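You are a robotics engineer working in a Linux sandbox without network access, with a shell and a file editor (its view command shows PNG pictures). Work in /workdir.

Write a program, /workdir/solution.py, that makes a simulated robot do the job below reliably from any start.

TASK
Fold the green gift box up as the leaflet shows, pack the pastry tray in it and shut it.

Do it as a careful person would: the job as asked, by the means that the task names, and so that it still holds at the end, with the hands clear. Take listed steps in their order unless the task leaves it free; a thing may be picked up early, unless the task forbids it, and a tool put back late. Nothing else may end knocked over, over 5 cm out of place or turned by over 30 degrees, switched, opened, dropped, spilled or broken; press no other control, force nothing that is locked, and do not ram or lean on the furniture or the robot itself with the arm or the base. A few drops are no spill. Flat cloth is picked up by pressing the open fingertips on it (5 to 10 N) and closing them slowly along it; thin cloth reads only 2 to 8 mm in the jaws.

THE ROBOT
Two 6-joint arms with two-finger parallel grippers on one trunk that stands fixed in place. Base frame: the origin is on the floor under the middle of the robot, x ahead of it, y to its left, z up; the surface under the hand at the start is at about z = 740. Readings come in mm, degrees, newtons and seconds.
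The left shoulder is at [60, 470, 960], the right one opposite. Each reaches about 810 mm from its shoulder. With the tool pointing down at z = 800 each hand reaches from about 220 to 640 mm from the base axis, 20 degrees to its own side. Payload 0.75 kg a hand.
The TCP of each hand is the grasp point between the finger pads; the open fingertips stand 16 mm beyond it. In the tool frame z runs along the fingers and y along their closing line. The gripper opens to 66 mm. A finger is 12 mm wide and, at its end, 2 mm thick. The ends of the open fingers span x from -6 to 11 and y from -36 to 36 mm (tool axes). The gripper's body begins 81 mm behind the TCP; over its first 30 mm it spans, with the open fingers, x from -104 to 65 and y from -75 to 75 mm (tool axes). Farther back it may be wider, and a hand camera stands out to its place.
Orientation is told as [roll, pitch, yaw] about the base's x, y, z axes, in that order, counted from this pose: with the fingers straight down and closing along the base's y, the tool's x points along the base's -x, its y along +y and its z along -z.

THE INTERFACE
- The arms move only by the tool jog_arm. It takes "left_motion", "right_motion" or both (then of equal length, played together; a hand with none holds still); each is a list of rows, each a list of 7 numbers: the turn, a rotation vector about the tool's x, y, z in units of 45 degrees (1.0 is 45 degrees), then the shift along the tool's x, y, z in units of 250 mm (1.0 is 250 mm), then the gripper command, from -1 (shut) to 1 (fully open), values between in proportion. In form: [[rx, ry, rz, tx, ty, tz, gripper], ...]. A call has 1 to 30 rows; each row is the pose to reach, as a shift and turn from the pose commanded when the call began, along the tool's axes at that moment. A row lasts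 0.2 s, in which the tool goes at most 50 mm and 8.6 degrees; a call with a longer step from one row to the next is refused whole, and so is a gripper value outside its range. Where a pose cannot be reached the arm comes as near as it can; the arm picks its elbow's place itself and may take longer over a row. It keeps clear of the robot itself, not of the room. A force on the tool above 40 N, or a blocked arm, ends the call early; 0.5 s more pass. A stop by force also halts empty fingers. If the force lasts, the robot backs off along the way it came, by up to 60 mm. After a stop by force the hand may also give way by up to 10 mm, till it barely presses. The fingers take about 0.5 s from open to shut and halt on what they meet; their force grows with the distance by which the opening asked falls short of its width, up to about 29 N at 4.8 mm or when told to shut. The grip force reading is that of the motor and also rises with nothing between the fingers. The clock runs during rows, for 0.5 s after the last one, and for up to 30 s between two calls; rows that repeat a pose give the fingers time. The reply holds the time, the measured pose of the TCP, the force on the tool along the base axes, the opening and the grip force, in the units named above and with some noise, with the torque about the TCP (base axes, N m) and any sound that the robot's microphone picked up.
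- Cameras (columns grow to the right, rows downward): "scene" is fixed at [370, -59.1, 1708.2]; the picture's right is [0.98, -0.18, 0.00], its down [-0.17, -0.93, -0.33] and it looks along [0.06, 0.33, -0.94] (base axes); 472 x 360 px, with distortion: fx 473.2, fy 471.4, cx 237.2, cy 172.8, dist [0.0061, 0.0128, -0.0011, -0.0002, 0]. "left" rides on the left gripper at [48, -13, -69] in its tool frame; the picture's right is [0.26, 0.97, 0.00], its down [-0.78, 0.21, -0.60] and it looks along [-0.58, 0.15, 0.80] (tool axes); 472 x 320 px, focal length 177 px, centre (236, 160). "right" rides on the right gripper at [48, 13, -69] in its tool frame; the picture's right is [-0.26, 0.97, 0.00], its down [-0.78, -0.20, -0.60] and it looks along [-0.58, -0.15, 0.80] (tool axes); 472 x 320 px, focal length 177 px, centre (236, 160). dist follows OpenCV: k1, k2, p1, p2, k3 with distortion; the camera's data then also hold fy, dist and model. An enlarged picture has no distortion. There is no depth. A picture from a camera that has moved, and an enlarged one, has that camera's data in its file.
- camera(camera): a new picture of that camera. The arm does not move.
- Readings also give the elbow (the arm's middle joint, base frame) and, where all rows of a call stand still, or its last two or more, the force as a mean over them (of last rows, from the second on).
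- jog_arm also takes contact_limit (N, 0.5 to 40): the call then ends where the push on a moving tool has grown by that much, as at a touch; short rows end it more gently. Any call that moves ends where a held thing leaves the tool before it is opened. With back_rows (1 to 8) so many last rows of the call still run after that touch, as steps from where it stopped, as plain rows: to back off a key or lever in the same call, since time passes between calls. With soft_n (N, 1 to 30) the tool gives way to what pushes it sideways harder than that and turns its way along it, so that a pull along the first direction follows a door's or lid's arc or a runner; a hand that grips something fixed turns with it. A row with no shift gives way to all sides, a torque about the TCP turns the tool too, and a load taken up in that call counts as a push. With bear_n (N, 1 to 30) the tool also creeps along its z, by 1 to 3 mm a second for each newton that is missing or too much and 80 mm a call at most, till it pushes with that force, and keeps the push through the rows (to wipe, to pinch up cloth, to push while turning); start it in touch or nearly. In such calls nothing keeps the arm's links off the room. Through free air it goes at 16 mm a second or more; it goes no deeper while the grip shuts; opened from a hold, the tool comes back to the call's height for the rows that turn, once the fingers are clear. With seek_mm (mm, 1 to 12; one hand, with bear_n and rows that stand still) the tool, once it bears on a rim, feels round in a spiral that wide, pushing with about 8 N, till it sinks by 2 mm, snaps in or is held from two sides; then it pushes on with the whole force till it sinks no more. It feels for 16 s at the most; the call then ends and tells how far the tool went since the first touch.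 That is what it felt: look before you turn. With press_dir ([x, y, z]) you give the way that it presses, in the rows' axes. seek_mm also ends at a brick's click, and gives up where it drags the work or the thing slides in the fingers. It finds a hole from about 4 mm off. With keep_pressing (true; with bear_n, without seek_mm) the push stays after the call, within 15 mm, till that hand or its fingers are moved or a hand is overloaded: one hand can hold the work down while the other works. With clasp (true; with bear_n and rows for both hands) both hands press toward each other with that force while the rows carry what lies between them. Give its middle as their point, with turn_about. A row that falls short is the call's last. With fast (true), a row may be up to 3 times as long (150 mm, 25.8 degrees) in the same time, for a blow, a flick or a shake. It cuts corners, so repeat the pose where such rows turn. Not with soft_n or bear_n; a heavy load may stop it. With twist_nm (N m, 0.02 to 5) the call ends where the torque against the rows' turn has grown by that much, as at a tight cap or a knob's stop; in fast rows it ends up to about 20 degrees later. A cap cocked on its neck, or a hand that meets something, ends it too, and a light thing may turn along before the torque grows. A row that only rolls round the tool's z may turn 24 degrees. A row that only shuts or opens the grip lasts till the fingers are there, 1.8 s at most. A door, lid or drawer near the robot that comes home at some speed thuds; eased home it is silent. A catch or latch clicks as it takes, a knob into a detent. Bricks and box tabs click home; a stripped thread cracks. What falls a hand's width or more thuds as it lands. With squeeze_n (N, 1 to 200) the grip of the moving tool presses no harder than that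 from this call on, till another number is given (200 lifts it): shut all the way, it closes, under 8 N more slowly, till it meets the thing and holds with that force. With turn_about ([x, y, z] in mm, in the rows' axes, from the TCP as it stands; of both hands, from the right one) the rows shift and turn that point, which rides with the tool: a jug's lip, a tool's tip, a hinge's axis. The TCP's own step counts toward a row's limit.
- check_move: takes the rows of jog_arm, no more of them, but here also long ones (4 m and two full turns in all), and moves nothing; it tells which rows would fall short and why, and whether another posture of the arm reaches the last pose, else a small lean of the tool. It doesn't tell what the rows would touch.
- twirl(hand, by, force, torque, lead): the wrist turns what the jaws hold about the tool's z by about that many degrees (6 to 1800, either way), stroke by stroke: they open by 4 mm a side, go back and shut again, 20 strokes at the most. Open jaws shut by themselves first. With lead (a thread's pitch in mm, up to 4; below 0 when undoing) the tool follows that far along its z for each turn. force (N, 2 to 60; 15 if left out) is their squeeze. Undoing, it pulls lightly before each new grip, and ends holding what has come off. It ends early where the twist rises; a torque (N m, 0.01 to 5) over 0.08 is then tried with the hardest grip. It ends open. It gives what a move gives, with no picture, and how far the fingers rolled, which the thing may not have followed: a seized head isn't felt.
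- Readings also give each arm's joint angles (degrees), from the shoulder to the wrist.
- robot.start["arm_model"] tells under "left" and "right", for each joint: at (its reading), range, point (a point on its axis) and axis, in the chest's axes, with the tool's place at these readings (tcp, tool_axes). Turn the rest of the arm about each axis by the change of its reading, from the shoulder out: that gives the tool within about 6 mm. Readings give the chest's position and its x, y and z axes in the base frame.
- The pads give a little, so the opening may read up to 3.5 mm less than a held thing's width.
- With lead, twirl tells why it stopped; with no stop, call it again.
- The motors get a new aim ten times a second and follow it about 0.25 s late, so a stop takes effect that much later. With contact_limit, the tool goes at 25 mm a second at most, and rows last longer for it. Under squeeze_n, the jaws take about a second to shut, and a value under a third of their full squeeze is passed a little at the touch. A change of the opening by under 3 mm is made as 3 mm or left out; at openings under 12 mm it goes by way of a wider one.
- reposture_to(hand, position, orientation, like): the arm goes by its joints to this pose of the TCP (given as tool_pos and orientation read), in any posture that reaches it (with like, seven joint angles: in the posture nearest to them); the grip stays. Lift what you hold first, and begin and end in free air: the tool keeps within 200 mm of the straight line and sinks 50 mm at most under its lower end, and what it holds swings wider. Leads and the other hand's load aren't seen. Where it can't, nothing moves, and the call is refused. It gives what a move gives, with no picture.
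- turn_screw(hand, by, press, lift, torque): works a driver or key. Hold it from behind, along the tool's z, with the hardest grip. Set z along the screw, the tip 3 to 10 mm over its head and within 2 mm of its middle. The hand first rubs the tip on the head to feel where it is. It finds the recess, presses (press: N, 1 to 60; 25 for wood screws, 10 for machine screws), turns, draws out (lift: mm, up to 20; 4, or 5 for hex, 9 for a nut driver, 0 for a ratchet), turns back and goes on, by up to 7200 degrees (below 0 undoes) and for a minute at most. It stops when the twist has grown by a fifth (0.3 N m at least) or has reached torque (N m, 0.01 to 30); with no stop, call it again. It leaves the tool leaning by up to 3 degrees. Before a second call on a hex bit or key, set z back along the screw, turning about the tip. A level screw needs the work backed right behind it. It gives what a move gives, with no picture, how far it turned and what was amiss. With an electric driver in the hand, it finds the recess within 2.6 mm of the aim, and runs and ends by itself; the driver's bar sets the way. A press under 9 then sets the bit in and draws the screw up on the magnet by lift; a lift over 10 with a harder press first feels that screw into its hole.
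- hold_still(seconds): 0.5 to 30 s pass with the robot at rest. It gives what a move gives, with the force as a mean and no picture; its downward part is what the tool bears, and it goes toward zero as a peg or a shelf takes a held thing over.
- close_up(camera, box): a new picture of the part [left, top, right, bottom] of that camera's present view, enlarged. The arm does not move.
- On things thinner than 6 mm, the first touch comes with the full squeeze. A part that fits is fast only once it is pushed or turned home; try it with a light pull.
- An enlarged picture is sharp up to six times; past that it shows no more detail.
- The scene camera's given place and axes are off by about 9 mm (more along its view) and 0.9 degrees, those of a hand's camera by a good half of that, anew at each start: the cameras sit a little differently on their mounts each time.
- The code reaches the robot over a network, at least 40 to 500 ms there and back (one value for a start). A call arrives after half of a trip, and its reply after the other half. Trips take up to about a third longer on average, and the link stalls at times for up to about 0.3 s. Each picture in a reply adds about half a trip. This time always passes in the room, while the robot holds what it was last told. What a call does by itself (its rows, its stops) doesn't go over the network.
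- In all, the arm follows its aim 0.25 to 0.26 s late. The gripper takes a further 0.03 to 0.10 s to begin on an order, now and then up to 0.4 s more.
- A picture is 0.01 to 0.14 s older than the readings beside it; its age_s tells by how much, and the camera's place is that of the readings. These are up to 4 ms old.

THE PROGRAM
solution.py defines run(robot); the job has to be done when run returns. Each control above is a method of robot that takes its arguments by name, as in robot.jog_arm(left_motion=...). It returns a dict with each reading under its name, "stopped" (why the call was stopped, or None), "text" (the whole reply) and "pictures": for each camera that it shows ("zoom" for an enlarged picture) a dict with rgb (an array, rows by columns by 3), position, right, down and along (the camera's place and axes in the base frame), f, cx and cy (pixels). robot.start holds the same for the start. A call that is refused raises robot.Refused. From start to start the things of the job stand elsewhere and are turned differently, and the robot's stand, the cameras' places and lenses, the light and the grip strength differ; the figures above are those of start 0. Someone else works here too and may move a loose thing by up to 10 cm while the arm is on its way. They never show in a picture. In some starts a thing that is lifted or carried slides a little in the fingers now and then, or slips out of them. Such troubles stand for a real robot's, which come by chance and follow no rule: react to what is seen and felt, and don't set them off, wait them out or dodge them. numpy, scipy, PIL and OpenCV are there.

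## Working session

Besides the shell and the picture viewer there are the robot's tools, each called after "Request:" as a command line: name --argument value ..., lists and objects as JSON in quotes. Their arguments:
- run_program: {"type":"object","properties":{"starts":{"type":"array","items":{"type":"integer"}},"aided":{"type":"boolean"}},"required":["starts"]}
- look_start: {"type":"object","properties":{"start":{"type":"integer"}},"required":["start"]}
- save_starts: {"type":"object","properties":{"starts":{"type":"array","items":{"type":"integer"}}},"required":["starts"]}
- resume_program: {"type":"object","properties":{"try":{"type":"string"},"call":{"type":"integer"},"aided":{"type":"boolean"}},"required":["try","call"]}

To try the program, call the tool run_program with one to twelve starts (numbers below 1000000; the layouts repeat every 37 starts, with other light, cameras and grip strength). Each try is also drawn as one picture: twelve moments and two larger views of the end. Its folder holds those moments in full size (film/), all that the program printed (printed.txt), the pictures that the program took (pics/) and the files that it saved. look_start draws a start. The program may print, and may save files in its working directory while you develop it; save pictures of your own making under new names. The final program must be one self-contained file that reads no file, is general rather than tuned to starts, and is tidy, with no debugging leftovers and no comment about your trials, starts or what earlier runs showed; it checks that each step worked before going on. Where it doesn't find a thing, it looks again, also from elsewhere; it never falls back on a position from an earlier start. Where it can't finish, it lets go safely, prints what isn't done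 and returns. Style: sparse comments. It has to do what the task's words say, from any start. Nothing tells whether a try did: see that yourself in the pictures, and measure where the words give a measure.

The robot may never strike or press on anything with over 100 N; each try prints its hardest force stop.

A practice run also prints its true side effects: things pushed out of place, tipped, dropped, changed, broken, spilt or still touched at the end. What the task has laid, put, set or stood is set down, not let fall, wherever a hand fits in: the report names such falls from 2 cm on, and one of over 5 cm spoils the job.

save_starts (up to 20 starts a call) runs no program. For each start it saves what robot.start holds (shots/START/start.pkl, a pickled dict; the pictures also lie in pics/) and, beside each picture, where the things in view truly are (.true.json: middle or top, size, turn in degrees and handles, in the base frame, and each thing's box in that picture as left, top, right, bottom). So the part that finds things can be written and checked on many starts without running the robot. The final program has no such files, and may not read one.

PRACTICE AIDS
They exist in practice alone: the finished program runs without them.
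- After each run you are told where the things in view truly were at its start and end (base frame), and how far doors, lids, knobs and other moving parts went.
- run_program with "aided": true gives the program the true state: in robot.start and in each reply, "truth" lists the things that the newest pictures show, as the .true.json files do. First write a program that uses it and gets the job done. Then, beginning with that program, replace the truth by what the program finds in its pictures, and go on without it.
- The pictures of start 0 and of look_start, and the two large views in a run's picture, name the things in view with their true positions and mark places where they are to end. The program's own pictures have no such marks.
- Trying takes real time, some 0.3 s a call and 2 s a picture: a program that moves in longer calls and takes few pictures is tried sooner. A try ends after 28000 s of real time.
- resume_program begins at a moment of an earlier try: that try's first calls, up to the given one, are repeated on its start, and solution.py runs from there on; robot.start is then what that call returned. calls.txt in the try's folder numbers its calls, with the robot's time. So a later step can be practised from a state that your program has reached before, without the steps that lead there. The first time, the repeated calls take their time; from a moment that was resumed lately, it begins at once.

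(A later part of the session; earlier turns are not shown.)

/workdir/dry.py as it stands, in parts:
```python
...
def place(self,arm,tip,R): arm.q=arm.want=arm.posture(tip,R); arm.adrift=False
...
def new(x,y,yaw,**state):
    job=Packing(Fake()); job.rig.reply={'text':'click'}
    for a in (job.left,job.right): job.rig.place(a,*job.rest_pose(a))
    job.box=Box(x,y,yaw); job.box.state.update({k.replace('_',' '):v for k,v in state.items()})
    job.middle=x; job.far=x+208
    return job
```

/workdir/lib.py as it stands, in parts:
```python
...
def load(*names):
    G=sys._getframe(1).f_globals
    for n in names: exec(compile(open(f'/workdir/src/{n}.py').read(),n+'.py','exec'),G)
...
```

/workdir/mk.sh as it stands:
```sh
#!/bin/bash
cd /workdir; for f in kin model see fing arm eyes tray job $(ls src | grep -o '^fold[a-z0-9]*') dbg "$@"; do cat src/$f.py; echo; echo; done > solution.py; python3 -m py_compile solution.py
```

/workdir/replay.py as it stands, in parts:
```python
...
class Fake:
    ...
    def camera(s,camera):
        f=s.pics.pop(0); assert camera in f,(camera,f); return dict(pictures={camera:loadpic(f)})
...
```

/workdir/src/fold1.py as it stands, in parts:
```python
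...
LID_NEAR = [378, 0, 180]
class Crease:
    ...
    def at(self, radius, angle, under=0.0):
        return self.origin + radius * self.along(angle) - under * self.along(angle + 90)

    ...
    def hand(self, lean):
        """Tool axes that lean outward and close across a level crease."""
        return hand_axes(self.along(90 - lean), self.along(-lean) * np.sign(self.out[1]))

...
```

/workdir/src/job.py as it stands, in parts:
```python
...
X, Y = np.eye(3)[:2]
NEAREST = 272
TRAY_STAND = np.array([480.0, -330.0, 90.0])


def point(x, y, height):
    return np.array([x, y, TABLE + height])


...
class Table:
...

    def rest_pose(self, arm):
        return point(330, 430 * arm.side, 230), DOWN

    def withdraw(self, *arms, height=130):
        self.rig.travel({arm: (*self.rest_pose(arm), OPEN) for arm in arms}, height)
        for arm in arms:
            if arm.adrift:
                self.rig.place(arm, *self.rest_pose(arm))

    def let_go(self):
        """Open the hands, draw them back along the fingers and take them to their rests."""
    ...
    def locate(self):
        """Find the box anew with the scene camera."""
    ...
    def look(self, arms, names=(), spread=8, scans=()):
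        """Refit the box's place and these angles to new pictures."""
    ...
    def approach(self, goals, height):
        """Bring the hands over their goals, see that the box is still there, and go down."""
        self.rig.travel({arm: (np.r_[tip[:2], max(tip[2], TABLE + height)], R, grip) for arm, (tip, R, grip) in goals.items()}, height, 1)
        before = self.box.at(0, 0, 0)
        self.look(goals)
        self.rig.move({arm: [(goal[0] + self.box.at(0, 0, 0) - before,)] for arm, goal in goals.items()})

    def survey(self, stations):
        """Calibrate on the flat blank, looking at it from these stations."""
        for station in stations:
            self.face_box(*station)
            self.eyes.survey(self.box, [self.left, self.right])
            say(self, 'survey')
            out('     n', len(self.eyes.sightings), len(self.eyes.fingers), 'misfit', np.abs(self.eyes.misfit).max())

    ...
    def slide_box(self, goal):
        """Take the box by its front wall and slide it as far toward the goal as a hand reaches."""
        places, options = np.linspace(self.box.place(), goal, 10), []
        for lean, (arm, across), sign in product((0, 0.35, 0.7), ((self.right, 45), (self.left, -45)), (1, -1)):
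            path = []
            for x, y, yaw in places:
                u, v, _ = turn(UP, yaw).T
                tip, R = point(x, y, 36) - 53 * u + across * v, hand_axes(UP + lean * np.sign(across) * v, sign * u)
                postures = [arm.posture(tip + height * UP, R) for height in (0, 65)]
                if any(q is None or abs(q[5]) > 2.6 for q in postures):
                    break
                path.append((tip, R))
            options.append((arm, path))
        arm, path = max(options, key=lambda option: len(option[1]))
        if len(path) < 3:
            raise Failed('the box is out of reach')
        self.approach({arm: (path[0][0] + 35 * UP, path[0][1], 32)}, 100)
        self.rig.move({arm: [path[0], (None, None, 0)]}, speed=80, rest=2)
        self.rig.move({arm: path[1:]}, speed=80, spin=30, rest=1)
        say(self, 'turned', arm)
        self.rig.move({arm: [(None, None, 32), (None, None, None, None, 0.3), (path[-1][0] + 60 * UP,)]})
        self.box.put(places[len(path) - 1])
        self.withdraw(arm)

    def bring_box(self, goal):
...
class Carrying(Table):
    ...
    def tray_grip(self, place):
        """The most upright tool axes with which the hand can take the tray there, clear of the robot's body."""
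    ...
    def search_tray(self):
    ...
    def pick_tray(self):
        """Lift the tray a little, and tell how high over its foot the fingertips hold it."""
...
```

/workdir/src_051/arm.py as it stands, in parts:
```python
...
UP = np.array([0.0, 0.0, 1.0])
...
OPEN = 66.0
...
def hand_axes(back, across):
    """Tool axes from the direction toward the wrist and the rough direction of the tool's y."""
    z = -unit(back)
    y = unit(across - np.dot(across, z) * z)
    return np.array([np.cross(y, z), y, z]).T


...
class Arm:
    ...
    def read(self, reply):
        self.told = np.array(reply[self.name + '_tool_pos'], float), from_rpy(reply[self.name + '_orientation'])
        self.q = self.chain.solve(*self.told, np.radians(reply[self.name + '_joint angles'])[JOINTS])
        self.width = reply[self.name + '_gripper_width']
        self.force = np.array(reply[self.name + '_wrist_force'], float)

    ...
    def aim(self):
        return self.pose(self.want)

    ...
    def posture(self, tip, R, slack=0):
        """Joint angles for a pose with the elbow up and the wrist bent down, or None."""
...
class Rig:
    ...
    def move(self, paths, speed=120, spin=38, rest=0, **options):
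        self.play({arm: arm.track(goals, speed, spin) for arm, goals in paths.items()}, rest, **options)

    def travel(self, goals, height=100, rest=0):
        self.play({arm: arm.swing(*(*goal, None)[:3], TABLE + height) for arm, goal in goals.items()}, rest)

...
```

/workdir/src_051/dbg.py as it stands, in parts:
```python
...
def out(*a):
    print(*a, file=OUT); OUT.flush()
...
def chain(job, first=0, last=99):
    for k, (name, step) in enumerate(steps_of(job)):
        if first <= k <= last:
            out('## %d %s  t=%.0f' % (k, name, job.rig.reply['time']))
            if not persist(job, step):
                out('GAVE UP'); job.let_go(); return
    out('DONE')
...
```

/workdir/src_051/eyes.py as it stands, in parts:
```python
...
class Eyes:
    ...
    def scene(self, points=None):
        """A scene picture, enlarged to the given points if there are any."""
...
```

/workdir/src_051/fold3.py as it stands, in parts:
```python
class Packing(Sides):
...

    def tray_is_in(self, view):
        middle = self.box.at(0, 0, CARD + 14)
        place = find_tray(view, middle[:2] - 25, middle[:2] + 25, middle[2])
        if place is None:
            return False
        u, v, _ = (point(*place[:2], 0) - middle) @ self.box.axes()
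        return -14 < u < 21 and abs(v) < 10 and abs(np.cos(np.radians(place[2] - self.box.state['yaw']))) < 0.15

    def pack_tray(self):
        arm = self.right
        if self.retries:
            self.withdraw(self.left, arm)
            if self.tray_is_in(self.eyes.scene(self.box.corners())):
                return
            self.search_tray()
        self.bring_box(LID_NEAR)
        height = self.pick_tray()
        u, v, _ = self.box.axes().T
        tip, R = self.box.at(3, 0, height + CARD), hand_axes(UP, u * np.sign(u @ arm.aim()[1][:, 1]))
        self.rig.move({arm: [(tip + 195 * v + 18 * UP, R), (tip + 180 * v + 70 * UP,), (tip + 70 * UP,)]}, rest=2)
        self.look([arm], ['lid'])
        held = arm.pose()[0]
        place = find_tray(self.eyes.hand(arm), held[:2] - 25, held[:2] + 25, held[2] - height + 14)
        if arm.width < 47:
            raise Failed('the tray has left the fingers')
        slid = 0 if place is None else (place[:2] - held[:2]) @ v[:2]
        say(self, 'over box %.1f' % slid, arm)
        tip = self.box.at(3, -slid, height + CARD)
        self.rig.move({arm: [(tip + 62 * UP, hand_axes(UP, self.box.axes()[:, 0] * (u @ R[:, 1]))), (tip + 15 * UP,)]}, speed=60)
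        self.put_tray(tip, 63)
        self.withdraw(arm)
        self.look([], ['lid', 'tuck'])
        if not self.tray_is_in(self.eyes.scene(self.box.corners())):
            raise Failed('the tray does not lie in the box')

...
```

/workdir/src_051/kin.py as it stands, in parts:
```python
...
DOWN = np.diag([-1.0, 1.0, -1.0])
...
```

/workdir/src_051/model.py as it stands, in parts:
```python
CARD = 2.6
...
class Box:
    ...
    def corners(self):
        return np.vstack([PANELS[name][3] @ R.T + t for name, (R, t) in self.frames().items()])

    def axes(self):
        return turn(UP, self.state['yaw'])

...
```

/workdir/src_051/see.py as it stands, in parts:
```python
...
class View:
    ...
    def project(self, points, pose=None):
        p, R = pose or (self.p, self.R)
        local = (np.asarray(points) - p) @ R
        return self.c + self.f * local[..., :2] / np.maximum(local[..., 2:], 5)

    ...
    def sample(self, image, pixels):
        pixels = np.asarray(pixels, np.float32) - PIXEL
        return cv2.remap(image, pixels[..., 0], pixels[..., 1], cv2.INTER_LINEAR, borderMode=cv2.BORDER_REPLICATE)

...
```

```bash
cd /workdir && TRAY=1 ./lg 052_start71 60 420 | cut -c1-190 | head -90
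```

```text
== runs/052_start71
 60 located | 369,38 y-8 tray 483,-333,754 y-89 t0 | est 368,41 y-8 
 64 look 340 0.85 | 369,38 y-8 tray 483,-333,754 y-89 t0 | est 368,40 y-8 
 !! stopped in row 26 (right hand): the force on the tool passed its limit at 40 N (the readin []
 ** FAILED stopped in row 26 (right hand): the force on the tool passed its limit at 40 N (the readings are from after the stop); the commanded pose is now the m
 89 located | 337,13 y62 tray 483,-333,754 y-89 t0 | est 337,16 y62 
 89 located | 337,13 y62 tray 483,-333,754 y-89 t0 | est 337,16 y62 
 94 look 416 0.94 | 337,13 y62 tray 483,-333,754 y-89 t0 | est 337,15 y61 
102 slid l[128 86 4] e[1 1 1] F[1 -9 2] w0 r[89 -183 5] e[-1 -0 0] F[8 -6 5] w0 | 364,1 y88 tray 483,-333,754 y-89 t0
107 located | 364,1 y88 tray 483,-333,754 y-89 t0 | est 363,3 y87 
112 survey | 364,1 y88 tray 483,-333,754 y-89 t0 | est 363,2 y87 
 n 9 11 misfit 2.2177899170903355
117 survey | 364,1 y88 tray 483,-333,754 y-89 t0 | est 363,4 y87 
 n 12 15 misfit 2.2222263912291944
124 survey | 364,1 y88 tray 483,-333,754 y-89 t0 | est 363,2 y87 
 n 15 19 misfit 3.1206943573960633
## 3 raise the front wall t=124
130 look 517 0.94 | 364,1 y88 tray 483,-333,754 y-89 t0 | est 363,4 y87 
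134 holding l[13 -27 4 ] e[-3 0 0] F[0 1 13] w0 | 365,0 y88 tray 483,-333,754 y-89 t0
138 bearing r[-73 -29 4] e[0 -1 -1] F[-20 7 5] w66 | 365,2 y88 tray 483,-333,754 y-89 t0
141 pried r[-59 -32 37] e[-3 -4 -6] F[-13 2 -3] w66 | 367,4 y89 tray 483,-333,754 y-89 t0 F=37
143 look 394 0.84 | 367,3 y89 tray 483,-333,754 y-89 t0 F=14 | est 367,7 y88 F=16
157 held 155 156 r[-11 -29 22] e[1 -1 0] F[-7 3 10] w0 | 368,4 y89 tray 483,-333,754 y-89 t0 RFe=-52 LFe=-52 F=153
160 look 431 0.87 | 368,3 y89 tray 483,-333,754 y-89 t0 RFe=-26 LFe=-26 | est 367,7 y88 LFe=-26 RFe=-29
## 4 raise the back wall t=164
166 look 372 0.91 | 368,3 y89 tray 483,-333,754 y-89 t0 RFe=-26 | est 367,6 y88 LFe=-26 RFe=-29
171 holding r[143 3 1] e[-2 3 -3] F[-5 2 12] w0 | 367,3 y89 tray 483,-333,754 y-89 t0
174 bearing l[220 2 5] e[-2 2 -0] F[13 7 4] w66 | 368,3 y89 tray 483,-333,754 y-89 t0
177 pried l[199 2 36] e[-10 2 2] F[4 1 -6] w65 | 367,1 y88 tray 483,-333,754 y-89 t0 tuck=8
184 look 438 0.86 | 367,4 y88 tray 483,-333,754 y-89 t0 RFe=-26 LFe=-26 tuck=8 | est 367,7 y87 tuck=12 LFe=-26 RFe=-29
188 holding r[-15 -1 1] e[-4 -1 -1] F[0 -3 16] w0 | 367,4 y88 tray 483,-333,754 y-89 t0 RFe=-26 LFe=-26 F=77 tuck=8
188 look 335 0.82 | 367,4 y88 tray 483,-333,754 y-89 t0 RFe=-26 LFe=-26 F=77 tuck=8 | est 367,7 y87 tuck=7 LFe=-26 RFe=-29
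193 tuck pinched l[215 0 68] e[-2 0 0] F[-5 -5 1] w2 | 367,4 y88 tray 483,-333,754 y-89 t0 RFe=-26 LFe=-26 F=77 B=14 lid=10 tuck=16
201 look 307 0.70 | 367,5 y88 tray 483,-333,754 y-89 t0 RFe=-26 LFe=-26 F=77 B=33 tuck=5 | est 366,7 y87 F=85 B=30 lid=6 LFe=-26 LBe=3 RFe=-29
205 pinched l[166 -0 78] e[-0 -0 0 ] F[3 7 4] w2 | 367,5 y88 tray 483,-333,754 y-89 t0 RFe=-26 LFe=-26 F=77 B=32 lid=2 tuck=5
224 held 172 164 l[17 -4 98] e[-6 -4 9] F[4 -2 14] w2 | 367,-8 y89 tray 483,-333,754 y-89 t0 RFe=-26 RBe=-75 LFe=-26 LBe=-75 F=77 B=162 lid=-93
230 look 499 0.96 | 360,17 y87 tray 483,-333,754 y-89 t0 RFe=-24 RBe=-40 LFe=-26 F=78 B=91 lid=-44 tuck=2 | est 359,19 y86 F=82 lid=-45 tuck=4 LFe=-26 LBe=-38 RFe=-29 RBe=-41
## 5 fold the right ears t=235
238 look 251 0.88 | 360,17 y87 tray 483,-333,754 y-89 t0 RFe=-24 LFe=-26 LBe=-40 F=78 B=91 lid=-44 tuck=2 | est 359,18 y86 F=82 lid=-45 tuck=4 LFe=-26 LBe=-38 RFe=-29 RBe=-41
246 turned r[-56 -74 42 ] e[2 0 6 ] F[-12 11 3] w0 | box 437,42,759 y99 t18 tray 483,-333,754 y-89 Rt=4 Ri=4 Ro=7 RFe=-13 RBe=-40 LFe=-5 LBe=-40 F=64 lid=-45
253 located | box 428,29,744 y100 t3 tray 483,-333,754 y-89 RBe=-40 LFe=-15 LBe=-40 B=86 lid=-47 tuck=2 | est 430,24 y99 F=82 lid=-45 tuck=4 LFe=-26 LBe=-38 RFe=-29 RBe=-41
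257 look 130 0.54 | box 428,29,744 y100 t3 tray 483,-333,754 y-89 Ro=2 RFe=-20 RBe=-40 LFe=-15 LBe=-40 F=72 B=86 lid=-47 | est 429,28 y100 F=79 lid=-45 tuck=4 LFe=-27 LBe=-38 RFe=-28 RBe=-41
 ** FAILED the box is not as it was expected
266 located | box 428,29,744 y100 t3 tray 483,-333,754 y-89 RBe=-40 LFe=-15 LBe=-40 B=86 lid=-47 tuck=2 | est 430,24 y99 F=79 lid=-45 tuck=4 LFe=-27 LBe=-38 RFe=-28 RBe=-41
271 look 372 0.74 | box 428,29,744 y100 t3 tray 483,-333,754 y-89 Rt=2 Ro=2 RFe=-20 RBe=-40 LFe=-15 LBe=-40 F=72 B=86 lid=-47 tuck=2 | est 429,33 y99 F=62 B=73 lid=-34 LFe=-27 LBe=-30 RFe=-2
281 look 169 0.58 | box 428,29,744 y100 t3 tray 483,-333,754 y-89 Ro=2 RFe=-20 LFe=-15 LBe=-40 F=72 B=86 lid=-47 tuck=2 | est 429,32 y100 F=65 B=74 lid=-33 LFe=-27 LBe=-32 RFe=-25 RBe=-38
288 turned r[-75 8 40] e[0 -3 4] F[-9 12 2] w0 | 426,6 y106 tray 483,-333,754 y-89 t0 RFe=-20 RBe=-40 LFe=-15 LBe=-40 F=72 B=84 lid=-47 tuck=2
294 located | 426,3 y107 tray 483,-333,754 y-89 t0 RBe=-40 LBe=-40 F=72 B=84 lid=-47 tuck=2 | est 426,5 y106 F=65 B=74 lid=-33 LFe=-27 LBe=-32 RFe=-25 RBe=-38
298 look 319 0.81 | 426,3 y107 tray 483,-333,754 y-89 t0 RFe=-20 LFe=-15 LBe=-40 F=72 B=84 lid=-47 tuck=2 | est 426,6 y106 F=73 B=74 lid=-33 LFe=-25 LBe=-32 RFe=-23 RBe=-37
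306 turned r[-52 5 42] e[-1 -4 6] F[-6 9 4] w0 | box 431,46,753 y118 t12 tray 483,-333,754 y-89 RFe=-10 LFe=-6 LBe=-40 F=60 B=83 lid=-48 tuck=2
312 located | 423,39 y117 tray 483,-333,754 y-89 t0 RFe=-19 RBe=-40 LBe=-40 F=72 B=82 lid=-48 tuck=2 | est 423,41 y116 F=73 B=74 lid=-33 LFe=-25 LBe=-32 RFe=-23 RBe=-37
317 look 282 0.72 | 423,39 y117 tray 483,-333,754 y-89 t0 RFe=-19 LFe=-15 LBe=-40 F=72 B=82 lid=-48 tuck=2 | est 423,42 y116 F=73 B=74 lid=-33 LFe=-25 LBe=-32 RFe=-23 RBe=-37
324 turned r[-81 30 41 ] e[0 -1 5 ] F[-6 14 1] w0 | 436,23 y124 tray 483,-333,754 y-89 t0 RFe=-19 LFe=-15 LBe=-40 F=72 B=82 lid=-48 tuck=2
330 located | 445,20 y128 tray 483,-333,754 y-89 t0 RFe=-19 RBe=-40 LBe=-40 F=72 B=82 lid=-49 tuck=2 | est 444,22 y127 F=73 B=74 lid=-33 LFe=-25 LBe=-32 RFe=-23 RBe=-37
335 look 299 0.83 | 445,20 y128 tray 483,-333,754 y-89 t0 RFe=-19 LFe=-15 LBe=-40 F=72 B=82 lid=-49 tuck=2 | est 444,23 y127 F=74 B=74 lid=-35 tuck=-4 LFe=-21 LBe=-32 RFe=-22 RBe=-37
342 turned r[-47 52 34] e[-1 0 -1] F[3 -15 -4] w0 | 447,19 y128 tray 483,-333,754 y-89 t0 RFe=-19 LFe=-15 LBe=-40 F=72 B=81 lid=-49 tuck=2
348 located | 448,19 y128 tray 483,-333,754 y-89 t0 RFe=-19 RBe=-40 LBe=-40 F=72 B=81 lid=-49 tuck=2 | est 447,21 y128 F=74 B=74 lid=-35 tuck=-4 LFe=-21 LBe=-32 RFe=-22 RBe=-37
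352 look 253 0.82 | 448,19 y128 tray 483,-333,754 y-89 t0 RFe=-19 LFe=-15 LBe=-40 F=72 B=81 lid=-49 tuck=2 | est 447,21 y128 F=74 B=74 lid=-35 tuck=-4 LFe=-21 LBe=-32 RFe=-22 RBe=-37
359 turned r[-47 54 37] e[-4 0 1] F[0 -3 -2] w0 | box 419,50,759 y124 t19 tray 483,-333,754 y-89 RFe=-9 LFe=-5 LBe=-40 F=59 B=81 lid=-49 tuck=2
364 located | 408,43 y125 tray 483,-333,754 y-89 t0 RFe=-18 RBe=-39 LBe=-40 F=72 B=80 lid=-50 tuck=2 | est 408,45 y124 F=74 B=74 lid=-35 tuck=-4 LFe=-21 LBe=-32 RFe=-22 RBe=-37
368 look 252 0.74 | 408,43 y125 tray 483,-333,754 y-89 t0 RFe=-18 LFe=-14 LBe=-40 F=72 B=80 lid=-50 tuck=2 | est 407,46 y124 F=74 B=74 lid=-35 tuck=-4 LFe=-21 LBe=-32 RFe=-22 RBe=-37
375 turned r[-88 31 40] e[0 -1 4] F[-4 15 1] w0 | 396,69 y123 tray 483,-333,754 y-89 t0 RFe=-18 RBe=-38 LFe=-14 LBe=-38 F=72 B=80 lid=-51 tuck=2
381 located | 396,69 y123 tray 483,-333,754 y-89 t0 RFe=-18 RBe=-38 LBe=-38 F=72 B=80 lid=-51 tuck=2 | est 395,72 y122 F=74 B=74 lid=-35 tuck=-4 LFe=-21 LBe=-32 RFe=-22 RBe=-37
386 look 244 0.81 | 396,69 y123 tray 483,-333,754 y-89 t0 RFe=-18 LFe=-14 LBe=-38 F=72 B=80 lid=-51 tuck=2 | est 395,72 y122 F=74 B=74 lid=-35 tuck=-4 LFe=-21 LBe=-32 RFe=-22 RBe=-37
393 turned r[-117 35 35] e[0 1 -0] F[1 2 -2] w0 | 425,27 y137 tray 483,-333,754 y-89 t0 RFe=-17 LFe=-14 LBe=-38 F=70 B=80 lid=-52 tuck=2
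399 located | 438,25 y142 tray 483,-333,754 y-89 t0 RFe=-18 RBe=-38 LBe=-38 F=72 B=80 lid=-52 tuck=2 | est 437,28 y141 F=74 B=74 lid=-35 tuck=-4 LFe=-21 LBe=-32 RFe=-22 RBe=-37
403 look 277 0.85 | 438,25 y142 tray 483,-333,754 y-89 t0 RFe=-18 LFe=-14 LBe=-38 F=72 B=80 lid=-52 tuck=2 | est 437,28 y141 F=75 B=72 lid=-38 tuck=-6 LFe=-16 LBe=-32 RFe=-21 RBe=-37
409 turned r[-42 62 34] e[-1 0 -2 ] F[-1 -17 -4] w0 | 438,25 y142 tray 483,-333,754 y-89 t0 RFe=-18 RBe=-38 LFe=-14 LBe=-38 F=72 B=80 lid=-52
415 located | 439,25 y142 tray 483,-333,754 y-89 t0 RFe=-18 RBe=-38 LBe=-38 F=72 B=80 lid=-52 tuck=2 | est 438,27 y141 F=75 B=72 lid=-38 tuck=-6 LFe=-16 LBe=-32 RFe=-21 RBe=-37
420 look 276 0.85 | 439,25 y142 tray 483,-333,754 y-89 t0 RFe=-18 LFe=-14 LBe=-38 F=72 B=80 lid=-52 tuck=2 | est 438,27 y141 F=75 B=72 lid=-38 tuck=-6 LFe=-16 LBe=-32 RFe=-21 RBe=-37
```

```bash
cd /workdir && python3 - <<'EOF'
import json,pickle,numpy as np,glob
np.set_printoptions(precision=0,suppress=True,linewidth=200)
C=[]
for d in sorted(glob.glob('shots/*'),key=lambda s:int(s.split('/')[1])):
    s=pickle.load(open(d+'/start.pkl','rb'))
    p=np.array(s['pictures']['scene']['position'])
    T={t['name']:t for c in ['scene','left','right'] for t in json.load(open(d+f'/pics/000_{c}.true.json'))['things']}
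    oth=[(n,np.round(t.get('centre',t.get('top'))).astype(int).tolist(),t.get('size')) for n,t in T.items() if 'green gift' not in n and 'pastry' not in n and 'leaflet' not in n]
    print(d.split('/')[1],p,oth)
EOF
```

```text
0 [ 370.  -59. 1708.] []
1 [  40.   77. 2036.] []
2 [ 192.  135. 1716.] []
3 [ 122.   -4. 1758.] []
4 [ 119. -161. 1912.] []
5 [ 198.    4. 1731.] []
6 [  66.  -65. 1687.] []
7 [ 251.   44. 1704.] []
8 [ 101.   99. 1671.] []
9 [ 128.  329. 1744.] []
10 [ 130.   26. 1675.] []
11 [ 196.  418. 1711.] []
12 [ 194. -348. 1912.] []
13 [ 150.    5. 1712.] []
14 [ -18. -156. 1681.] []
15 [ 160. -107. 1739.] []
16 [ 187.   43. 1739.] []
17 [ 166. -274. 1731.] []
18 [ -62.  -78. 2193.] []
19 [ 193.  764. 1412.] []
20 [ 140.  -23. 1691.] []
21 [  85. -244. 2023.] []
22 [ 157. -103. 1937.] []
23 [ 181.  127. 1646.] []
24 [ 144.  -39. 1828.] [('nougat tin', [730, -350, 770], [120.0, 120.0, 60.0])]
25 [ 155. -246. 2041.] []
26 [  82.  -18. 1683.] []
27 [ 312.   17. 1695.] []
28 [ 186.   30. 1701.] []
29 [ 306.  -64. 1724.] []
30 [ 206.  746. 1442.] []
31 [ 109.   -3. 1745.] []
32 [  70.  109. 1726.] []
33 [ 195.  431. 1665.] []
34 [ 192.  121. 1687.] []
35 [ 307. -703. 1417.] []
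36 [ 136.   40. 1710.] []
```

```bash
cd /workdir && python3 - <<'EOF'
s=open('src/job.py').read()
s=s.replace('''    def rest_pose(self, arm):
        return point(330, 430 * arm.side, 230), DOWN
''','''    def rest_pose(self, arm):
        """Where the arm hides nothing of the work from the scene camera."""
        x, y = REST_ASIDE if self.eyes.nominal.p[1] * arm.side > 300 else REST
        return point(x, y * arm.side, 230), DOWN
''')
s=s.replace("NEAREST = 272\n","NEAREST = 272\nREST, REST_ASIDE = (330, 430), (130, 690)\n")
s=s.replace('''            self.rig.place(arm, *self.rest_pose(arm))
        self.locate()
        self.survey([(400''','''            self.rig.place(arm, point(REST[0], REST[1] * arm.side, 230), DOWN)
        self.withdraw(self.left, self.right)
        self.locate()
        self.survey([(400''')
s=s.replace('''        places, options = np.linspace(self.box.place(), goal, 10), []
''','''        places, options = np.linspace(self.box.place(), goal, 10), []
        wall = 53 + 36 * np.cos(np.radians(self.box.state['front']))
''')
s=s.replace("point(x, y, 36) - 53 * u + across * v","point(x, y, 36) - wall * u + across * v")
s=s.replace("self.approach({arm: (path[0][0] + 35 * UP, path[0][1], 32)}, 100)","self.approach({arm: (path[0][0] + 35 * UP, path[0][1], 48)}, 100)")
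open('src/job.py','w').write(s)
EOF
python3 - <<'EOF'
import sys; sys.path.insert(0,'/workdir')
import os; os.chdir('/workdir')
from dry import *
job=new(378,0,180); arm=job.right
u,v,_=job.box.axes().T
for s in 1,-1:
    R=hand_axes(UP,s*u); q=arm.posture(job.box.at(0,0,135)+50*R[:,0],R); print(s,R[:,0],None if q is None else np.degrees(q))
R=job.tray_grip(TRAY_STAND); print(R[:,1]@u)
print(np.degrees(arm.chain.range))
for a in job.left,job.right: print(np.degrees(a.posture(point(130,690*a.side,230),DOWN)))
EOF
ls runs/052_start73/pics | wc -l; TRAY=1 ./lg 052_start73 380 470 | cut -c1-170
```

```text
1 [-0. -1.  0.] [ 53.1  39.4  62.8  -0.   77.9 -37. ]
-1 [ 0.  1. -0.] None
1.0
[[-175.  175.]
 [-104.   70.]
 [   2.  178.]
 [-175.  175.]
 [-105.  126.]
 [-175.  175.]]
[-71.5 -22.3 126.6  -0.   75.7 -71.6]
[-71.5 -22.3 126.6  -0.   75.7 -71.6]
276
== runs/052_start73
380 look 340 0.96 | 375,1 y181 tray 479,-329,754 y-90 t0 Li=18 RFe=81 RBe=85 LFe=83 LBe=84 B=87 lid=-46 | est 381,1 y180 B=85 lid=-43 tuck=3 LFe=86 LBe=83 Li=9 RFe=83
388 rolled r[-2 73 16] e[-2 1 1] F[5 5 5] w33 | 375,1 y181 tray 479,-329,754 y-90 t0 Lt=98 Li=49 RFe=81 RBe=85 B=86 lid=-46
393 pinched r[0 80 15] e[0 -4 3] F[4 5 7] w9 | 375,7 y180 tray 479,-329,754 y-90 t0 Lt=70 Li=110 RFe=81 RBe=85 B=86
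 !! ['heard: click']
397 borne r[0 80 3] e[0 0 -11] F[-2 -2 9] w10 | 375,7 y180 tray 479,-329,754 y-90 t0 Lt=82 Li=99 RFe=81 RBe=85
405 look 270 0.89 | 376,12 y181 tray 479,-329,754 y-90 t0 Lt=82 Li=98 RFe=81 RBe=85 | est 381,12 y180 lid=-45 tuck=3 RFe=83
414 pressed r[-0 84 57] e[-0 -0 0] F[-1 -1 8] w0 | 376,12 y181 tray 479,-329,754 y-90 t0 RFe=81 RBe=85
419 look 258 0.95 | 376,11 y180 tray 479,-329,754 y-90 t0 RFe=81 RBe=85 tuck=4 | est 381,11 y180 lid=-46 tuck=3 RFe=83
## 8 lock the right wall t=419
423 look 361 0.95 | 376,11 y180 tray 479,-329,754 y-90 t0 RFe=81 RBe=85 lid=-46 | est 380,11 y180 lid=-46 tuck=3 RFe=83
429 holding r[-9 27 2] e[2 -0 -0] F[-1 -1 14] w0 | 375,11 y180 tray 479,-329,754 y-90 t0 RFe=81 RBe=85 lid=-46
433 bearing l[-18 -170 5] e[-0 -0 -0] F[5 -13 6] w66 | 375,11 y180 tray 479,-329,754 y-90 t0 RFe=81 RBe=85 lid=-46
436 pried l[-19 -148 49] e[-1 -1 -2] F[2 -8 -1] w66 | 376,10 y180 tray 479,-329,754 y-90 t0 Rt=16 Ri=38 RFe=81 RBe=85
439 look 260 0.94 | 376,10 y180 tray 479,-329,754 y-90 t0 Ri=14 RFe=81 RBe=85 lid=-46 | est 381,9 y179 F=87 lid=-46 tuck=3 RFe=83 Ri=7
448 rolled l[-2 -73 14] e[-2 -0 0] F[4 -4 3] w36 | 376,9 y180 tray 479,-329,754 y-90 t0 Rt=99 Ri=46
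453 pinched l[-0 -81 15] e[-0 3 3] F[0 0 9] w8 | 375,5 y181 tray 479,-329,754 y-90 t0 Rt=72 Ri=108
 !! ['heard: click']
457 borne l[-0 -80 4] e[0 0 -11] F[-3 2 9] w10 | 375,4 y181 tray 479,-329,754 y-90 t0 Rt=82 Ri=99
464 look 228 0.90 | 375,1 y181 tray 479,-329,754 y-90 t0 Rt=84 Ri=95 | est 380,2 y180 lid=-46 tuck=3
```

```bash
cd /workdir && python3 - <<'EOF'
s=open('src/fold3.py').read()
a=s.index('    def tray_is_in(self, view):')
b=s.index('        self.look([arm], [\'lid\'])\n        held')
s=s[:a]+'''    def tray_is_in(self):
        """Look down into the box: the tray has to hide its floor and none of its rim."""
        arm = self.right
        self.rig.travel({arm: (self.box.at(0, 50, 135), hand_axes(UP, self.box.axes()[:, 0]), OPEN)}, 200, 2)
        self.look([arm], ['lid', 'tuck'])
        view = self.eyes.hand(arm)
        self.withdraw(arm, height=200)
        card = lambda us, vs, height: view.sample(view.green, view.project([[self.box.at(u, v, height) for u in us] for v in vs])) > 0.1
        floor = card(range(-12, 21, 4), range(-40, 41, 5), 22).mean()
        rim = min(card(range(-40, 41, 4), sign * np.array([81, 84, 87]), 57).any(0).mean() for sign in (1, -1))
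        out('   floor %.2f rim %.2f' % (floor, rim))
        return floor < 0.4 and rim > 0.7

    def pack_tray(self):
        arm = self.right
        self.bring_box(LID_NEAR)
        if self.retries:
            if self.tray_is_in():
                return
            self.search_tray()
        height = self.pick_tray()
        u, v, _ = self.box.axes().T
        start, tip = arm.aim()[0], self.box.at(3, 0, height + CARD)
        R = hand_axes(UP, u * np.sign(u @ arm.aim()[1][:, 1]))
        way = [(tip + 195 * v + 18 * UP, R), (tip + 180 * v + 70 * UP,)] if (start - tip) @ v > 185 else [(start + 55 * UP,)]
        self.rig.move({arm: way + [(tip + 70 * UP, R)]}, rest=2)
'''+s[b:]
s=s.replace('''        self.withdraw(arm)
        self.look([], ['lid', 'tuck'])
        if not self.tray_is_in(self.eyes.scene(self.box.corners())):
''','''        if not self.tray_is_in():
''')
open('src/fold3.py','w').write(s)
EOF
sed -n 1,45p src/fold3.py; ./mk.sh e
```

```text
class Packing(Sides):
    """Putting the tray in, folding the lid's flaps and shutting it."""

    def tray_is_in(self):
        """Look down into the box: the tray has to hide its floor and none of its rim."""
        arm = self.right
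        self.rig.travel({arm: (self.box.at(0, 50, 135), hand_axes(UP, self.box.axes()[:, 0]), OPEN)}, 200, 2)
        self.look([arm], ['lid', 'tuck'])
        view = self.eyes.hand(arm)
        self.withdraw(arm, height=200)
        card = lambda us, vs, height: view.sample(view.green, view.project([[self.box.at(u, v, height) for u in us] for v in vs])) > 0.1
        floor = card(range(-12, 21, 4), range(-40, 41, 5), 22).mean()
        rim = min(card(range(-40, 41, 4), sign * np.array([81, 84, 87]), 57).any(0).mean() for sign in (1, -1))
        out('   floor %.2f rim %.2f' % (floor, rim))
        return floor < 0.4 and rim > 0.7

    def pack_tray(self):
        arm = self.right
        self.bring_box(LID_NEAR)
        if self.retries:
            if self.tray_is_in():
                return
            self.search_tray()
        height = self.pick_tray()
        u, v, _ = self.box.axes().T
        start, tip = arm.aim()[0], self.box.at(3, 0, height + CARD)
        R = hand_axes(UP, u * np.sign(u @ arm.aim()[1][:, 1]))
        way = [(tip + 195 * v + 18 * UP, R), (tip + 180 * v + 70 * UP,)] if (start - tip) @ v > 185 else [(start + 55 * UP,)]
        self.rig.move({arm: way + [(tip + 70 * UP, R)]}, rest=2)
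        self.look([arm], ['lid'])
        held = arm.pose()[0]
        place = find_tray(self.eyes.hand(arm), held[:2] - 25, held[:2] + 25, held[2] - height + 14)
        if arm.width < 47:
            raise Failed('the tray has left the fingers')
        slid = 0 if place is None else (place[:2] - held[:2]) @ v[:2]
        say(self, 'over box %.1f' % slid, arm)
        tip = self.box.at(3, -slid, height + CARD)
        self.rig.move({arm: [(tip + 62 * UP, hand_axes(UP, self.box.axes()[:, 0] * (u @ R[:, 1]))), (tip + 15 * UP,)]}, speed=60)
        self.put_tray(tip, 63)
        if not self.tray_is_in():
            raise Failed('the tray does not lie in the box')

    def oblique(self, along, across, side, lean):
        """Tool axes for a hand that comes along a panel and leans to this side of the box."""
        R = hand_axes(along + lean * self.outward(side), across)
```

Request:
run_program --starts '[71,19,35,30]' --aided true

```text
start 71: the program ran to its end; ended at 637 s after 335 calls; force stops 0; side effects: none; picture: runs/053_start71/film.png
truly, at the start (base frame, mm): green gift box middle [396.0, 278.0, 741.0], turned -109.0 degrees; pastry tray middle [426.0, -73.0, 754.0], turned -142.0 degrees; green gift box inside top [400.0, 276.0, 743.0], turned -109.0 degrees; green gift box left front ear middle [357.0, 404.0, 741.0], turned to -0.0 degrees (shut 90.0, open 0.0); green gift box left inner wall middle [453.0, 445.0, 741.0], turned to -0.0 degrees (shut 90.0, open 0.0); green gift box left wall top middle [443.0, 417.0, 741.0], turned to -0.0 degrees (shut 90.0, open 0.0); green gift box left outer wall middle [433.0, 387.0, 741.0], turned to -0.0 degrees (shut 90.0, open 0.0); green gift box front wall middle [321.0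, 303.0, 741.0], turned to 0.0 degrees (shut 90.0, open 0.0); green gift box left back ear middle [504.0, 354.0, 741.0], turned to 0.0 degrees (shut 90.0, open 0.0); green gift box back wall middle [471.0, 252.0, 741.0], turned to -0.0 degrees (shut 90.0, open 0.0); green gift box left lid wing middle [576.0, 318.0, 741.0], turned to 0.0 degrees (shut 90.0, open 0.0); green gift box right outer wall middle [358.0, 168.0, 741.0], turned to -0.0 degrees (shut 90.0, open 0.0); green gift box lid middle [544.0, 227.0, 741.0], turned to -0.0 degrees (shut 90.0, open 0.0); green gift box right back ear middle [434.0, 151.0, 741.0], turned to 0.0 degrees (shut 90.0, open 0.0); green gift box right wall top middle [348.0, 139.0, 741.0], turned to -0.0 degrees (shut 90.0, open 0.0)
truly, at the end (base frame, mm): green gift box middle [399.0, -2.0, 741.0], turned 88.0 degrees; green gift box left wall top middle [397.0, -87.0, 797.0], turned to 84.6 degrees (shut 90.0, open 0.0); green gift box left outer wall middle [396.0, -90.0, 769.0], turned to 89.5 degrees (shut 90.0, open 0.0); green gift box left inner wall middle [397.0, -83.0, 770.0], turned to 94.6 degrees (shut 90.0, open 0.0); green gift box left lid wing middle [396.0, -78.0, 774.0], turned to 92.4 degrees (shut 90.0, open 0.0); green gift box left front ear middle [426.0, -88.0, 768.0], turned to 89.4 degrees (shut 90.0, open 0.0)
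truly, parts that move: green gift box left front ear turns from 90 (shut) to 0 (open) degrees: -0 at the start, -51.7 to 158.6 on the way, 89.4 at the end; green gift box left inner wall turns from 90 (shut) to 0 (open) degrees: -0 at the start, -0.1 to 108.2 on the way, 94.6 at the end; green gift box left wall top turns from 90 (shut) to 0 (open) degrees: -0 at the start, -0.1 to 94.6 on the way, 84.6 at the end; green gift box left outer wall turns from 90 (shut) to 0 (open) degrees: -0 at the start, -0 to 90.4 on the way, 89.5 at the end; green gift box front wall turns from 90 (shut) to 0 (open) degrees: 0 at the start, 0 to 152.9 on the way, 89.3 at the end; green gift box left back ear turns from 90 (shut) to 0 (open) degrees: 0 at the start, -75.4 to 90 on the way, 89.4 at the end; green gift box back wall turns from 90 (shut) to 0 (open) degrees: -0 at the start, -0 to 161.7 on the way, 91.1 at the end; green gift box left lid wing turns from 90 (shut) to 0 (open) degrees: 0 at the start, 0 to 158 on the way, 92.4 at the end

start 19: the program ran to its end; ended at 601 s after 342 calls; force stops 0; side effects: gazelle horns was dropped, not set down; pastry tray was let fall 6 cm into its place; picture: runs/053_start19/film.png
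truly, at the start (base frame, mm): green gift box middle [307.0, 149.0, 741.0], turned -87.0 degrees; pastry tray middle [421.0, -134.0, 754.0], turned 47.0 degrees; green gift box inside top [311.0, 149.0, 743.0], turned -87.0 degrees; green gift box right inner wall middle [316.0, -28.0, 741.0], turned to -0.0 degrees (shut 90.0, open 0.0); green gift box right wall top middle [314.0, 2.0, 741.0], turned to -0.0 degrees (shut 90.0, open 0.0); green gift box right outer wall middle [313.0, 33.0, 741.0], turned to -0.0 degrees (shut 90.0, open 0.0); green gift box right back ear middle [390.0, 45.0, 741.0], turned to 0.0 degrees (shut 90.0, open 0.0); green gift box right front ear middle [235.0, 38.0, 741.0], turned to -0.0 degrees (shut 90.0, open 0.0); green gift box left lid wing middle [459.0, 253.0, 741.0], turned to 0.0 degrees (shut 90.0, open 0.0); green gift box right lid wing middle [468.0, 60.0, 741.0], turned to 0.0 degrees (shut 90.0, open 0.0); green gift box left back ear middle [379.0, 260.0, 741.0], turned to 0.0 degrees (shut 90.0, open 0.0); green gift box left wall top middle [300.0, 295.0, 741.0], turned to -0.0 degrees (shut 90.0, open 0.0); green gift box left inner wall middle [298.0, 325.0, 741.0], turned to -0.0 degrees (shut 90.0, open 0.0); green gift box left outer wall middle [301.0, 265.0, 741.0], turned to -0.0 degrees (shut 90.0, open 0.0); green gift box back wall middle [386.0, 153.0, 741.0], turned to -0.0 degrees (shut 90.0, open 0.0); green gift box lid middle [463.0, 156.0, 741.0], turned to -0.0 degrees (shut 90.0, open 0.0)
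truly, at the end (base frame, mm): green gift box middle [391.0, 6.0, 741.0], turned 90.0 degrees; green gift box left wall top middle [390.0, -79.0, 796.0], turned to 94.0 degrees (shut 90.0, open 0.0); green gift box left outer wall middle [390.0, -83.0, 769.0], turned to 89.5 degrees (shut 90.0, open 0.0); green gift box left inner wall middle [390.0, -75.0, 769.0], turned to 85.3 degrees (shut 90.0, open 0.0)
truly, parts that move: green gift box right inner wall turns from 90 (shut) to 0 (open) degrees: -0 at the start, -0.1 to 110.1 on the way, 84.5 at the end; green gift box right wall top turns from 90 (shut) to 0 (open) degrees: -0 at the start, -0.3 to 99.1 on the way, 94.7 at the end; green gift box right outer wall turns from 90 (shut) to 0 (open) degrees: -0 at the start, -0.1 to 90.4 on the way, 89.5 at the end; green gift box right back ear turns from 90 (shut) to 0 (open) degrees: 0 at the start, -72.1 to 146.8 on the way, 89.4 at the end; green gift box right front ear turns from 90 (shut) to 0 (open) degrees: -0 at the start, -66.7 to 154.1 on the way, 89.4 at the end; green gift box left lid wing turns from 90 (shut) to 0 (open) degrees: 0 at the start, 0 to 154.6 on the way, 89.8 at the end; green gift box right lid wing turns from 90 (shut) to 0 (open) degrees: 0 at the start, 0 to 154.7 on the way, 90.5 at the end; green gift box left back ear turns from 90 (shut) to 0 (open) degrees: 0 at the start, -72.1 to 90 on the way, 89.4 at the end
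Trying again: the box is not as it was expected

start 35: the program ran to its end; ended at 684 s after 336 calls; force stops 0; side effects: none; picture: runs/053_start35/film.png
truly, at the start (base frame, mm): green gift box middle [334.0, 82.0, 741.0], turned -73.0 degrees; pastry tray middle [467.0, -248.0, 754.0], turned 74.0 degrees; green gift box inside top [338.0, 83.0, 743.0], turned -73.0 degrees; green gift box right inner wall middle [385.0, -87.0, 741.0], turned to -0.0 degrees (shut 90.0, open 0.0); green gift box right wall top middle [377.0, -58.0, 741.0], turned to -0.0 degrees (shut 90.0, open 0.0); green gift box right front ear middle [291.0, -43.0, 741.0], turned to -0.0 degrees (shut 90.0, open 0.0); green gift box right outer wall middle [368.0, -29.0, 741.0], turned to -0.0 degrees (shut 90.0, open 0.0); green gift box left outer wall middle [301.0, 193.0, 741.0], turned to -0.0 degrees (shut 90.0, open 0.0); green gift box back wall middle [410.0, 105.0, 741.0], turned to -0.0 degrees (shut 90.0, open 0.0); green gift box front wall middle [259.0, 60.0, 741.0], turned to 0.0 degrees (shut 90.0, open 0.0); green gift box left back ear middle [377.0, 207.0, 741.0], turned to 0.0 degrees (shut 90.0, open 0.0); green gift box left front ear middle [229.0, 163.0, 741.0], turned to -0.0 degrees (shut 90.0, open 0.0); green gift box left wall top middle [292.0, 223.0, 741.0], turned to -0.0 degrees (shut 90.0, open 0.0); green gift box right back ear middle [439.0, 2.0, 741.0], turned to 0.0 degrees (shut 90.0, open 0.0); green gift box left inner wall middle [283.0, 252.0, 741.0], turned to -0.0 degrees (shut 90.0, open 0.0); green gift box lid middle [484.0, 127.0, 741.0], turned to -0.0 degrees (shut 90.0, open 0.0)
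truly, at the end (base frame, mm): green gift box right wall top middle [391.0, 96.0, 796.0], turned to 94.1 degrees (shut 90.0, open 0.0); green gift box right outer wall middle [391.0, 99.0, 769.0], turned to 89.5 degrees (shut 90.0, open 0.0); green gift box right inner wall middle [391.0, 92.0, 769.0], turned to 85.2 degrees (shut 90.0, open 0.0)
truly, parts that move: green gift box right inner wall turns from 90 (shut) to 0 (open) degrees: -0 at the start, -0.3 to 110.2 on the way, 85.2 at the end; green gift box right wall top turns from 90 (shut) to 0 (open) degrees: -0 at the start, -0.2 to 98.2 on the way, 94.1 at the end; green gift box right front ear turns from 90 (shut) to 0 (open) degrees: -0 at the start, -63.6 to 155 on the way, 89.4 at the end; green gift box right outer wall turns from 90 (shut) to 0 (open) degrees: -0 at the start, -0.1 to 90.5 on the way, 89.5 at the end; green gift box left outer wall turns from 90 (shut) to 0 (open) degrees: -0 at the start, -0 to 90.4 on the way, 89.5 at the end; green gift box back wall turns from 90 (shut) to 0 (open) degrees: -0 at the start, -0 to 159.7 on the way, 91.2 at the end; green gift box front wall turns from 90 (shut) to 0 (open) degrees: 0 at the start, 0 to 156.4 on the way, 89.2 at the end; green gift box left back ear turns from 90 (shut) to 0 (open) degrees: 0 at the start, -69.3 to 155.6 on the way, 89.4 at the end

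start 30: the program ran to its end; ended at 669 s after 353 calls; force stops 0; side effects: gazelle horns was dropped, not set down; pastry tray was let fall 5 cm into its place; picture: runs/053_start30/film.png
truly, at the start (base frame, mm): green gift box middle [324.0, 154.0, 741.0], turned -95.0 degrees; pastry tray middle [306.0, -162.0, 754.0], turned -125.0 degrees; green gift box inside top [328.0, 154.0, 743.0], turned -95.0 degrees; green gift box left outer wall middle [335.0, 270.0, 741.0], turned to -0.0 degrees (shut 90.0, open 0.0); green gift box left back ear middle [411.0, 254.0, 741.0], turned to 0.0 degrees (shut 90.0, open 0.0); green gift box left wall top middle [337.0, 300.0, 741.0], turned to -0.0 degrees (shut 90.0, open 0.0); green gift box back wall middle [403.0, 147.0, 741.0], turned to -0.0 degrees (shut 90.0, open 0.0); green gift box left front ear middle [257.0, 268.0, 741.0], turned to -0.0 degrees (shut 90.0, open 0.0); green gift box left inner wall middle [340.0, 330.0, 741.0], turned to -0.0 degrees (shut 90.0, open 0.0); green gift box front wall middle [246.0, 161.0, 741.0], turned to 0.0 degrees (shut 90.0, open 0.0); green gift box left lid wing middle [489.0, 236.0, 741.0], turned to 0.0 degrees (shut 90.0, open 0.0); green gift box right inner wall middle [308.0, -22.0, 741.0], turned to -0.0 degrees (shut 90.0, open 0.0); green gift box lid middle [480.0, 140.0, 741.0], turned to -0.0 degrees (shut 90.0, open 0.0); green gift box right wall top middle [311.0, 8.0, 741.0], turned to -0.0 degrees (shut 90.0, open 0.0); green gift box right outer wall middle [314.0, 39.0, 741.0], turned to -0.0 degrees (shut 90.0, open 0.0); green gift box right front ear middle [237.0, 54.0, 741.0], turned to -0.0 degrees (shut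 90.0, open 0.0)
truly, at the end (base frame, mm): green gift box left wall top middle [386.0, -85.0, 796.0], turned to 93.1 degrees (shut 90.0, open 0.0); green gift box left outer wall middle [386.0, -88.0, 769.0], turned to 89.5 degrees (shut 90.0, open 0.0); green gift box left inner wall middle [386.0, -81.0, 769.0], turned to 86.1 degrees (shut 90.0, open 0.0); green gift box left lid wing middle [386.0, -76.0, 775.0], turned to 92.6 degrees (shut 90.0, open 0.0)
truly, parts that move: green gift box left outer wall turns from 90 (shut) to 0 (open) degrees: -0 at the start, -0 to 90.4 on the way, 89.5 at the end; green gift box left back ear turns from 90 (shut) to 0 (open) degrees: 0 at the start, -68.6 to 90 on the way, 89.4 at the end; green gift box left wall top turns from 90 (shut) to 0 (open) degrees: -0 at the start, -0 to 94.9 on the way, 93.1 at the end; green gift box back wall turns from 90 (shut) to 0 (open) degrees: -0 at the start, -0 to 159.6 on the way, 91.1 at the end; green gift box left front ear turns from 90 (shut) to 0 (open) degrees: -0 at the start, -52.9 to 155.8 on the way, 89.4 at the end; green gift box left inner wall turns from 90 (shut) to 0 (open) degrees: -0 at the start, -0 to 107.6 on the way, 86.1 at the end; green gift box front wall turns from 90 (shut) to 0 (open) degrees: 0 at the start, 0 to 153.2 on the way, 89.3 at the end; green gift box left lid wing turns from 90 (shut) to 0 (open) degrees: 0 at the start, 0 to 157.9 on the way, 92.6 at the end
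Trying again: the box is not as it was expected
```

```bash
cd /workdir && ./sm 4; grep -h floor runs/053*/log.txt
```

```text
053_start19: [10 the box is not as it was expected] DONE
053_start30: [10 the box is not as it was expected] DONE
053_start35: DONE
053_start71: DONE
   floor 0.00 rim 1.00
   floor 0.00 rim 1.00
   floor 0.00 rim 1.00
   floor 0.00 rim 1.00
```

```bash
cd /workdir && for r in 19 30 35; do TRAY=1 ./lg 053_start$r | sed -n '/## 10/,/## 11/p' | cut -c1-200; done; grep -n "" runs/053_start19/calls.txt | sed -n 265,290p | cut -c1-200
```

```text
## 10 pack the tray t=415
 tray [480 -331 90] 0.7401656
 tray [481 -330 90] 0.76922494
426 at tray r[-107 332 16] e[-1 -1 1] F[-1 0 2] w66 | 377,7 y179 tray 481,-327,754 y90 t0 lid=-47 tuck=2
429 gripped r[-107 332 15] e[-0 -1 0] F[-1 -1 4] w55 | 377,7 y179 tray 480,-327,754 y90 t0 lid=-47 tuck=2
434 look 83 0.33 | 377,7 y179 tray 373,8,827 y89 t0 lid=-47 tuck=2 | est 379,4 y178 lid=-47 tuck=2
 ** FAILED the box is not as it was expected
448 located | 377,7 y179 tray 374,9,757 y89 t0 | est 379,4 y178 lid=-47 tuck=2
452 look 519 0.98 | 377,7 y179 tray 374,9,757 y89 t0 lid=-47 tuck=2 | est 379,4 y178 lid=-45 tuck=2
461 look 193 0.92 | 377,7 y179 tray 374,9,757 y89 t0 lid=-47 tuck=2 | est 379,4 y178 lid=-45 tuck=2
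 floor 0.00 rim 1.00
## 11 fold the left wing t=465
## 10 pack the tray t=451
 tray [482 -331 270] 0.7916642
 tray [482 -332 270] 0.7654398
464 at tray r[-100 334 16] e[-1 1 1] F[-1 2 2] w66 | 378,-2 y180 tray 479,-334,754 y-91 t0 lid=-48 tuck=4
466 gripped r[-99 334 15] e[0 1 0] F[2 2 4] w55 | 378,-2 y180 tray 479,-334,754 y-90 t0 lid=-48 tuck=4
472 look 72 0.31 | 378,-2 y180 tray 377,0,829 y-90 t1 lid=-48 | est 382,-1 y179 lid=-47 tuck=3
 ** FAILED the box is not as it was expected
487 located | 379,-2 y180 tray 378,0,757 y-90 t0 | est 381,-0 y180 lid=-47 tuck=3
491 look 592 0.97 | 379,-2 y180 tray 378,0,757 y-90 t0 lid=-48 tuck=4 | est 381,1 y180 lid=-46 tuck=2
501 look 218 0.93 | 379,-2 y180 tray 378,0,757 y-90 t0 lid=-48 tuck=4 | est 381,-1 y180 lid=-47 tuck=5
 floor 0.00 rim 1.00
## 11 fold the left wing t=506
## 10 pack the tray t=484
 tray [481 -333 90] 0.7727271
 tray [481 -333 91] 0.7833588
497 at tray r[-105 337 16] e[-0 0 1] F[-1 0 2] w66 | 379,10 y180 tray 483,-328,754 y91 t0 lid=-48 tuck=3
500 gripped r[-105 338 15] e[-0 1 0] F[-3 0 5] w55 | 379,10 y180 tray 483,-328,754 y91 t0 lid=-48 tuck=3
506 look 185 0.64 | 379,10 y180 tray 375,12,829 y90 t0 lid=-48 tuck=3 | est 381,6 y179 lid=-48 tuck=4
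 tray [377 7 90 ] 0.55993253
506 over box -1 r[3 -0 92] e[-0 -1 3] F[11 16 0] w55 | 379,10 y180 tray 375,12,829 y90 t0 lid=-48 tuck=3
511 set down r[3 -0 20] e[0 -1 3] F[-2 -2 5] w55 | 379,10 y180 tray 375,13,757 y90 t0 lid=-48
519 look 312 0.86 | 376,9 y179 tray 371,11,757 y89 t0 lid=-48 tuck=3 | est 377,4 y178 lid=-49 tuck=5
 floor 0.00 rim 1.00
## 11 fold the left wing t=526
265:265 441.7 s jog_arm
266:266 445.1 s jog_arm
267:267 448.3 s jog_arm
268:268 448.3 s camera
269:269 448.6 s close_up
270:270 452.5 s jog_arm
271:271 452.6 s camera
272:272 452.6 s camera
273:273 452.7 s close_up
274:274 461.3 s jog_arm
275:275 461.4 s camera
276:276 461.5 s close_up
277:277 461.6 s camera
278:278 465.1 s jog_arm
279:279 468.9 s jog_arm
280:280 468.9 s camera
281:281 469.0 s close_up
282:282 470.1 s jog_arm
283:283 474.8 s jog_arm
284:284 477.6 s jog_arm
285:285 477.6 s camera
286:286 477.7 s close_up
287:287 481.1 s jog_arm
288:288 482.7 s jog_arm
289:289 487.3 s hold_still
290:290 489.2 s jog_arm
```

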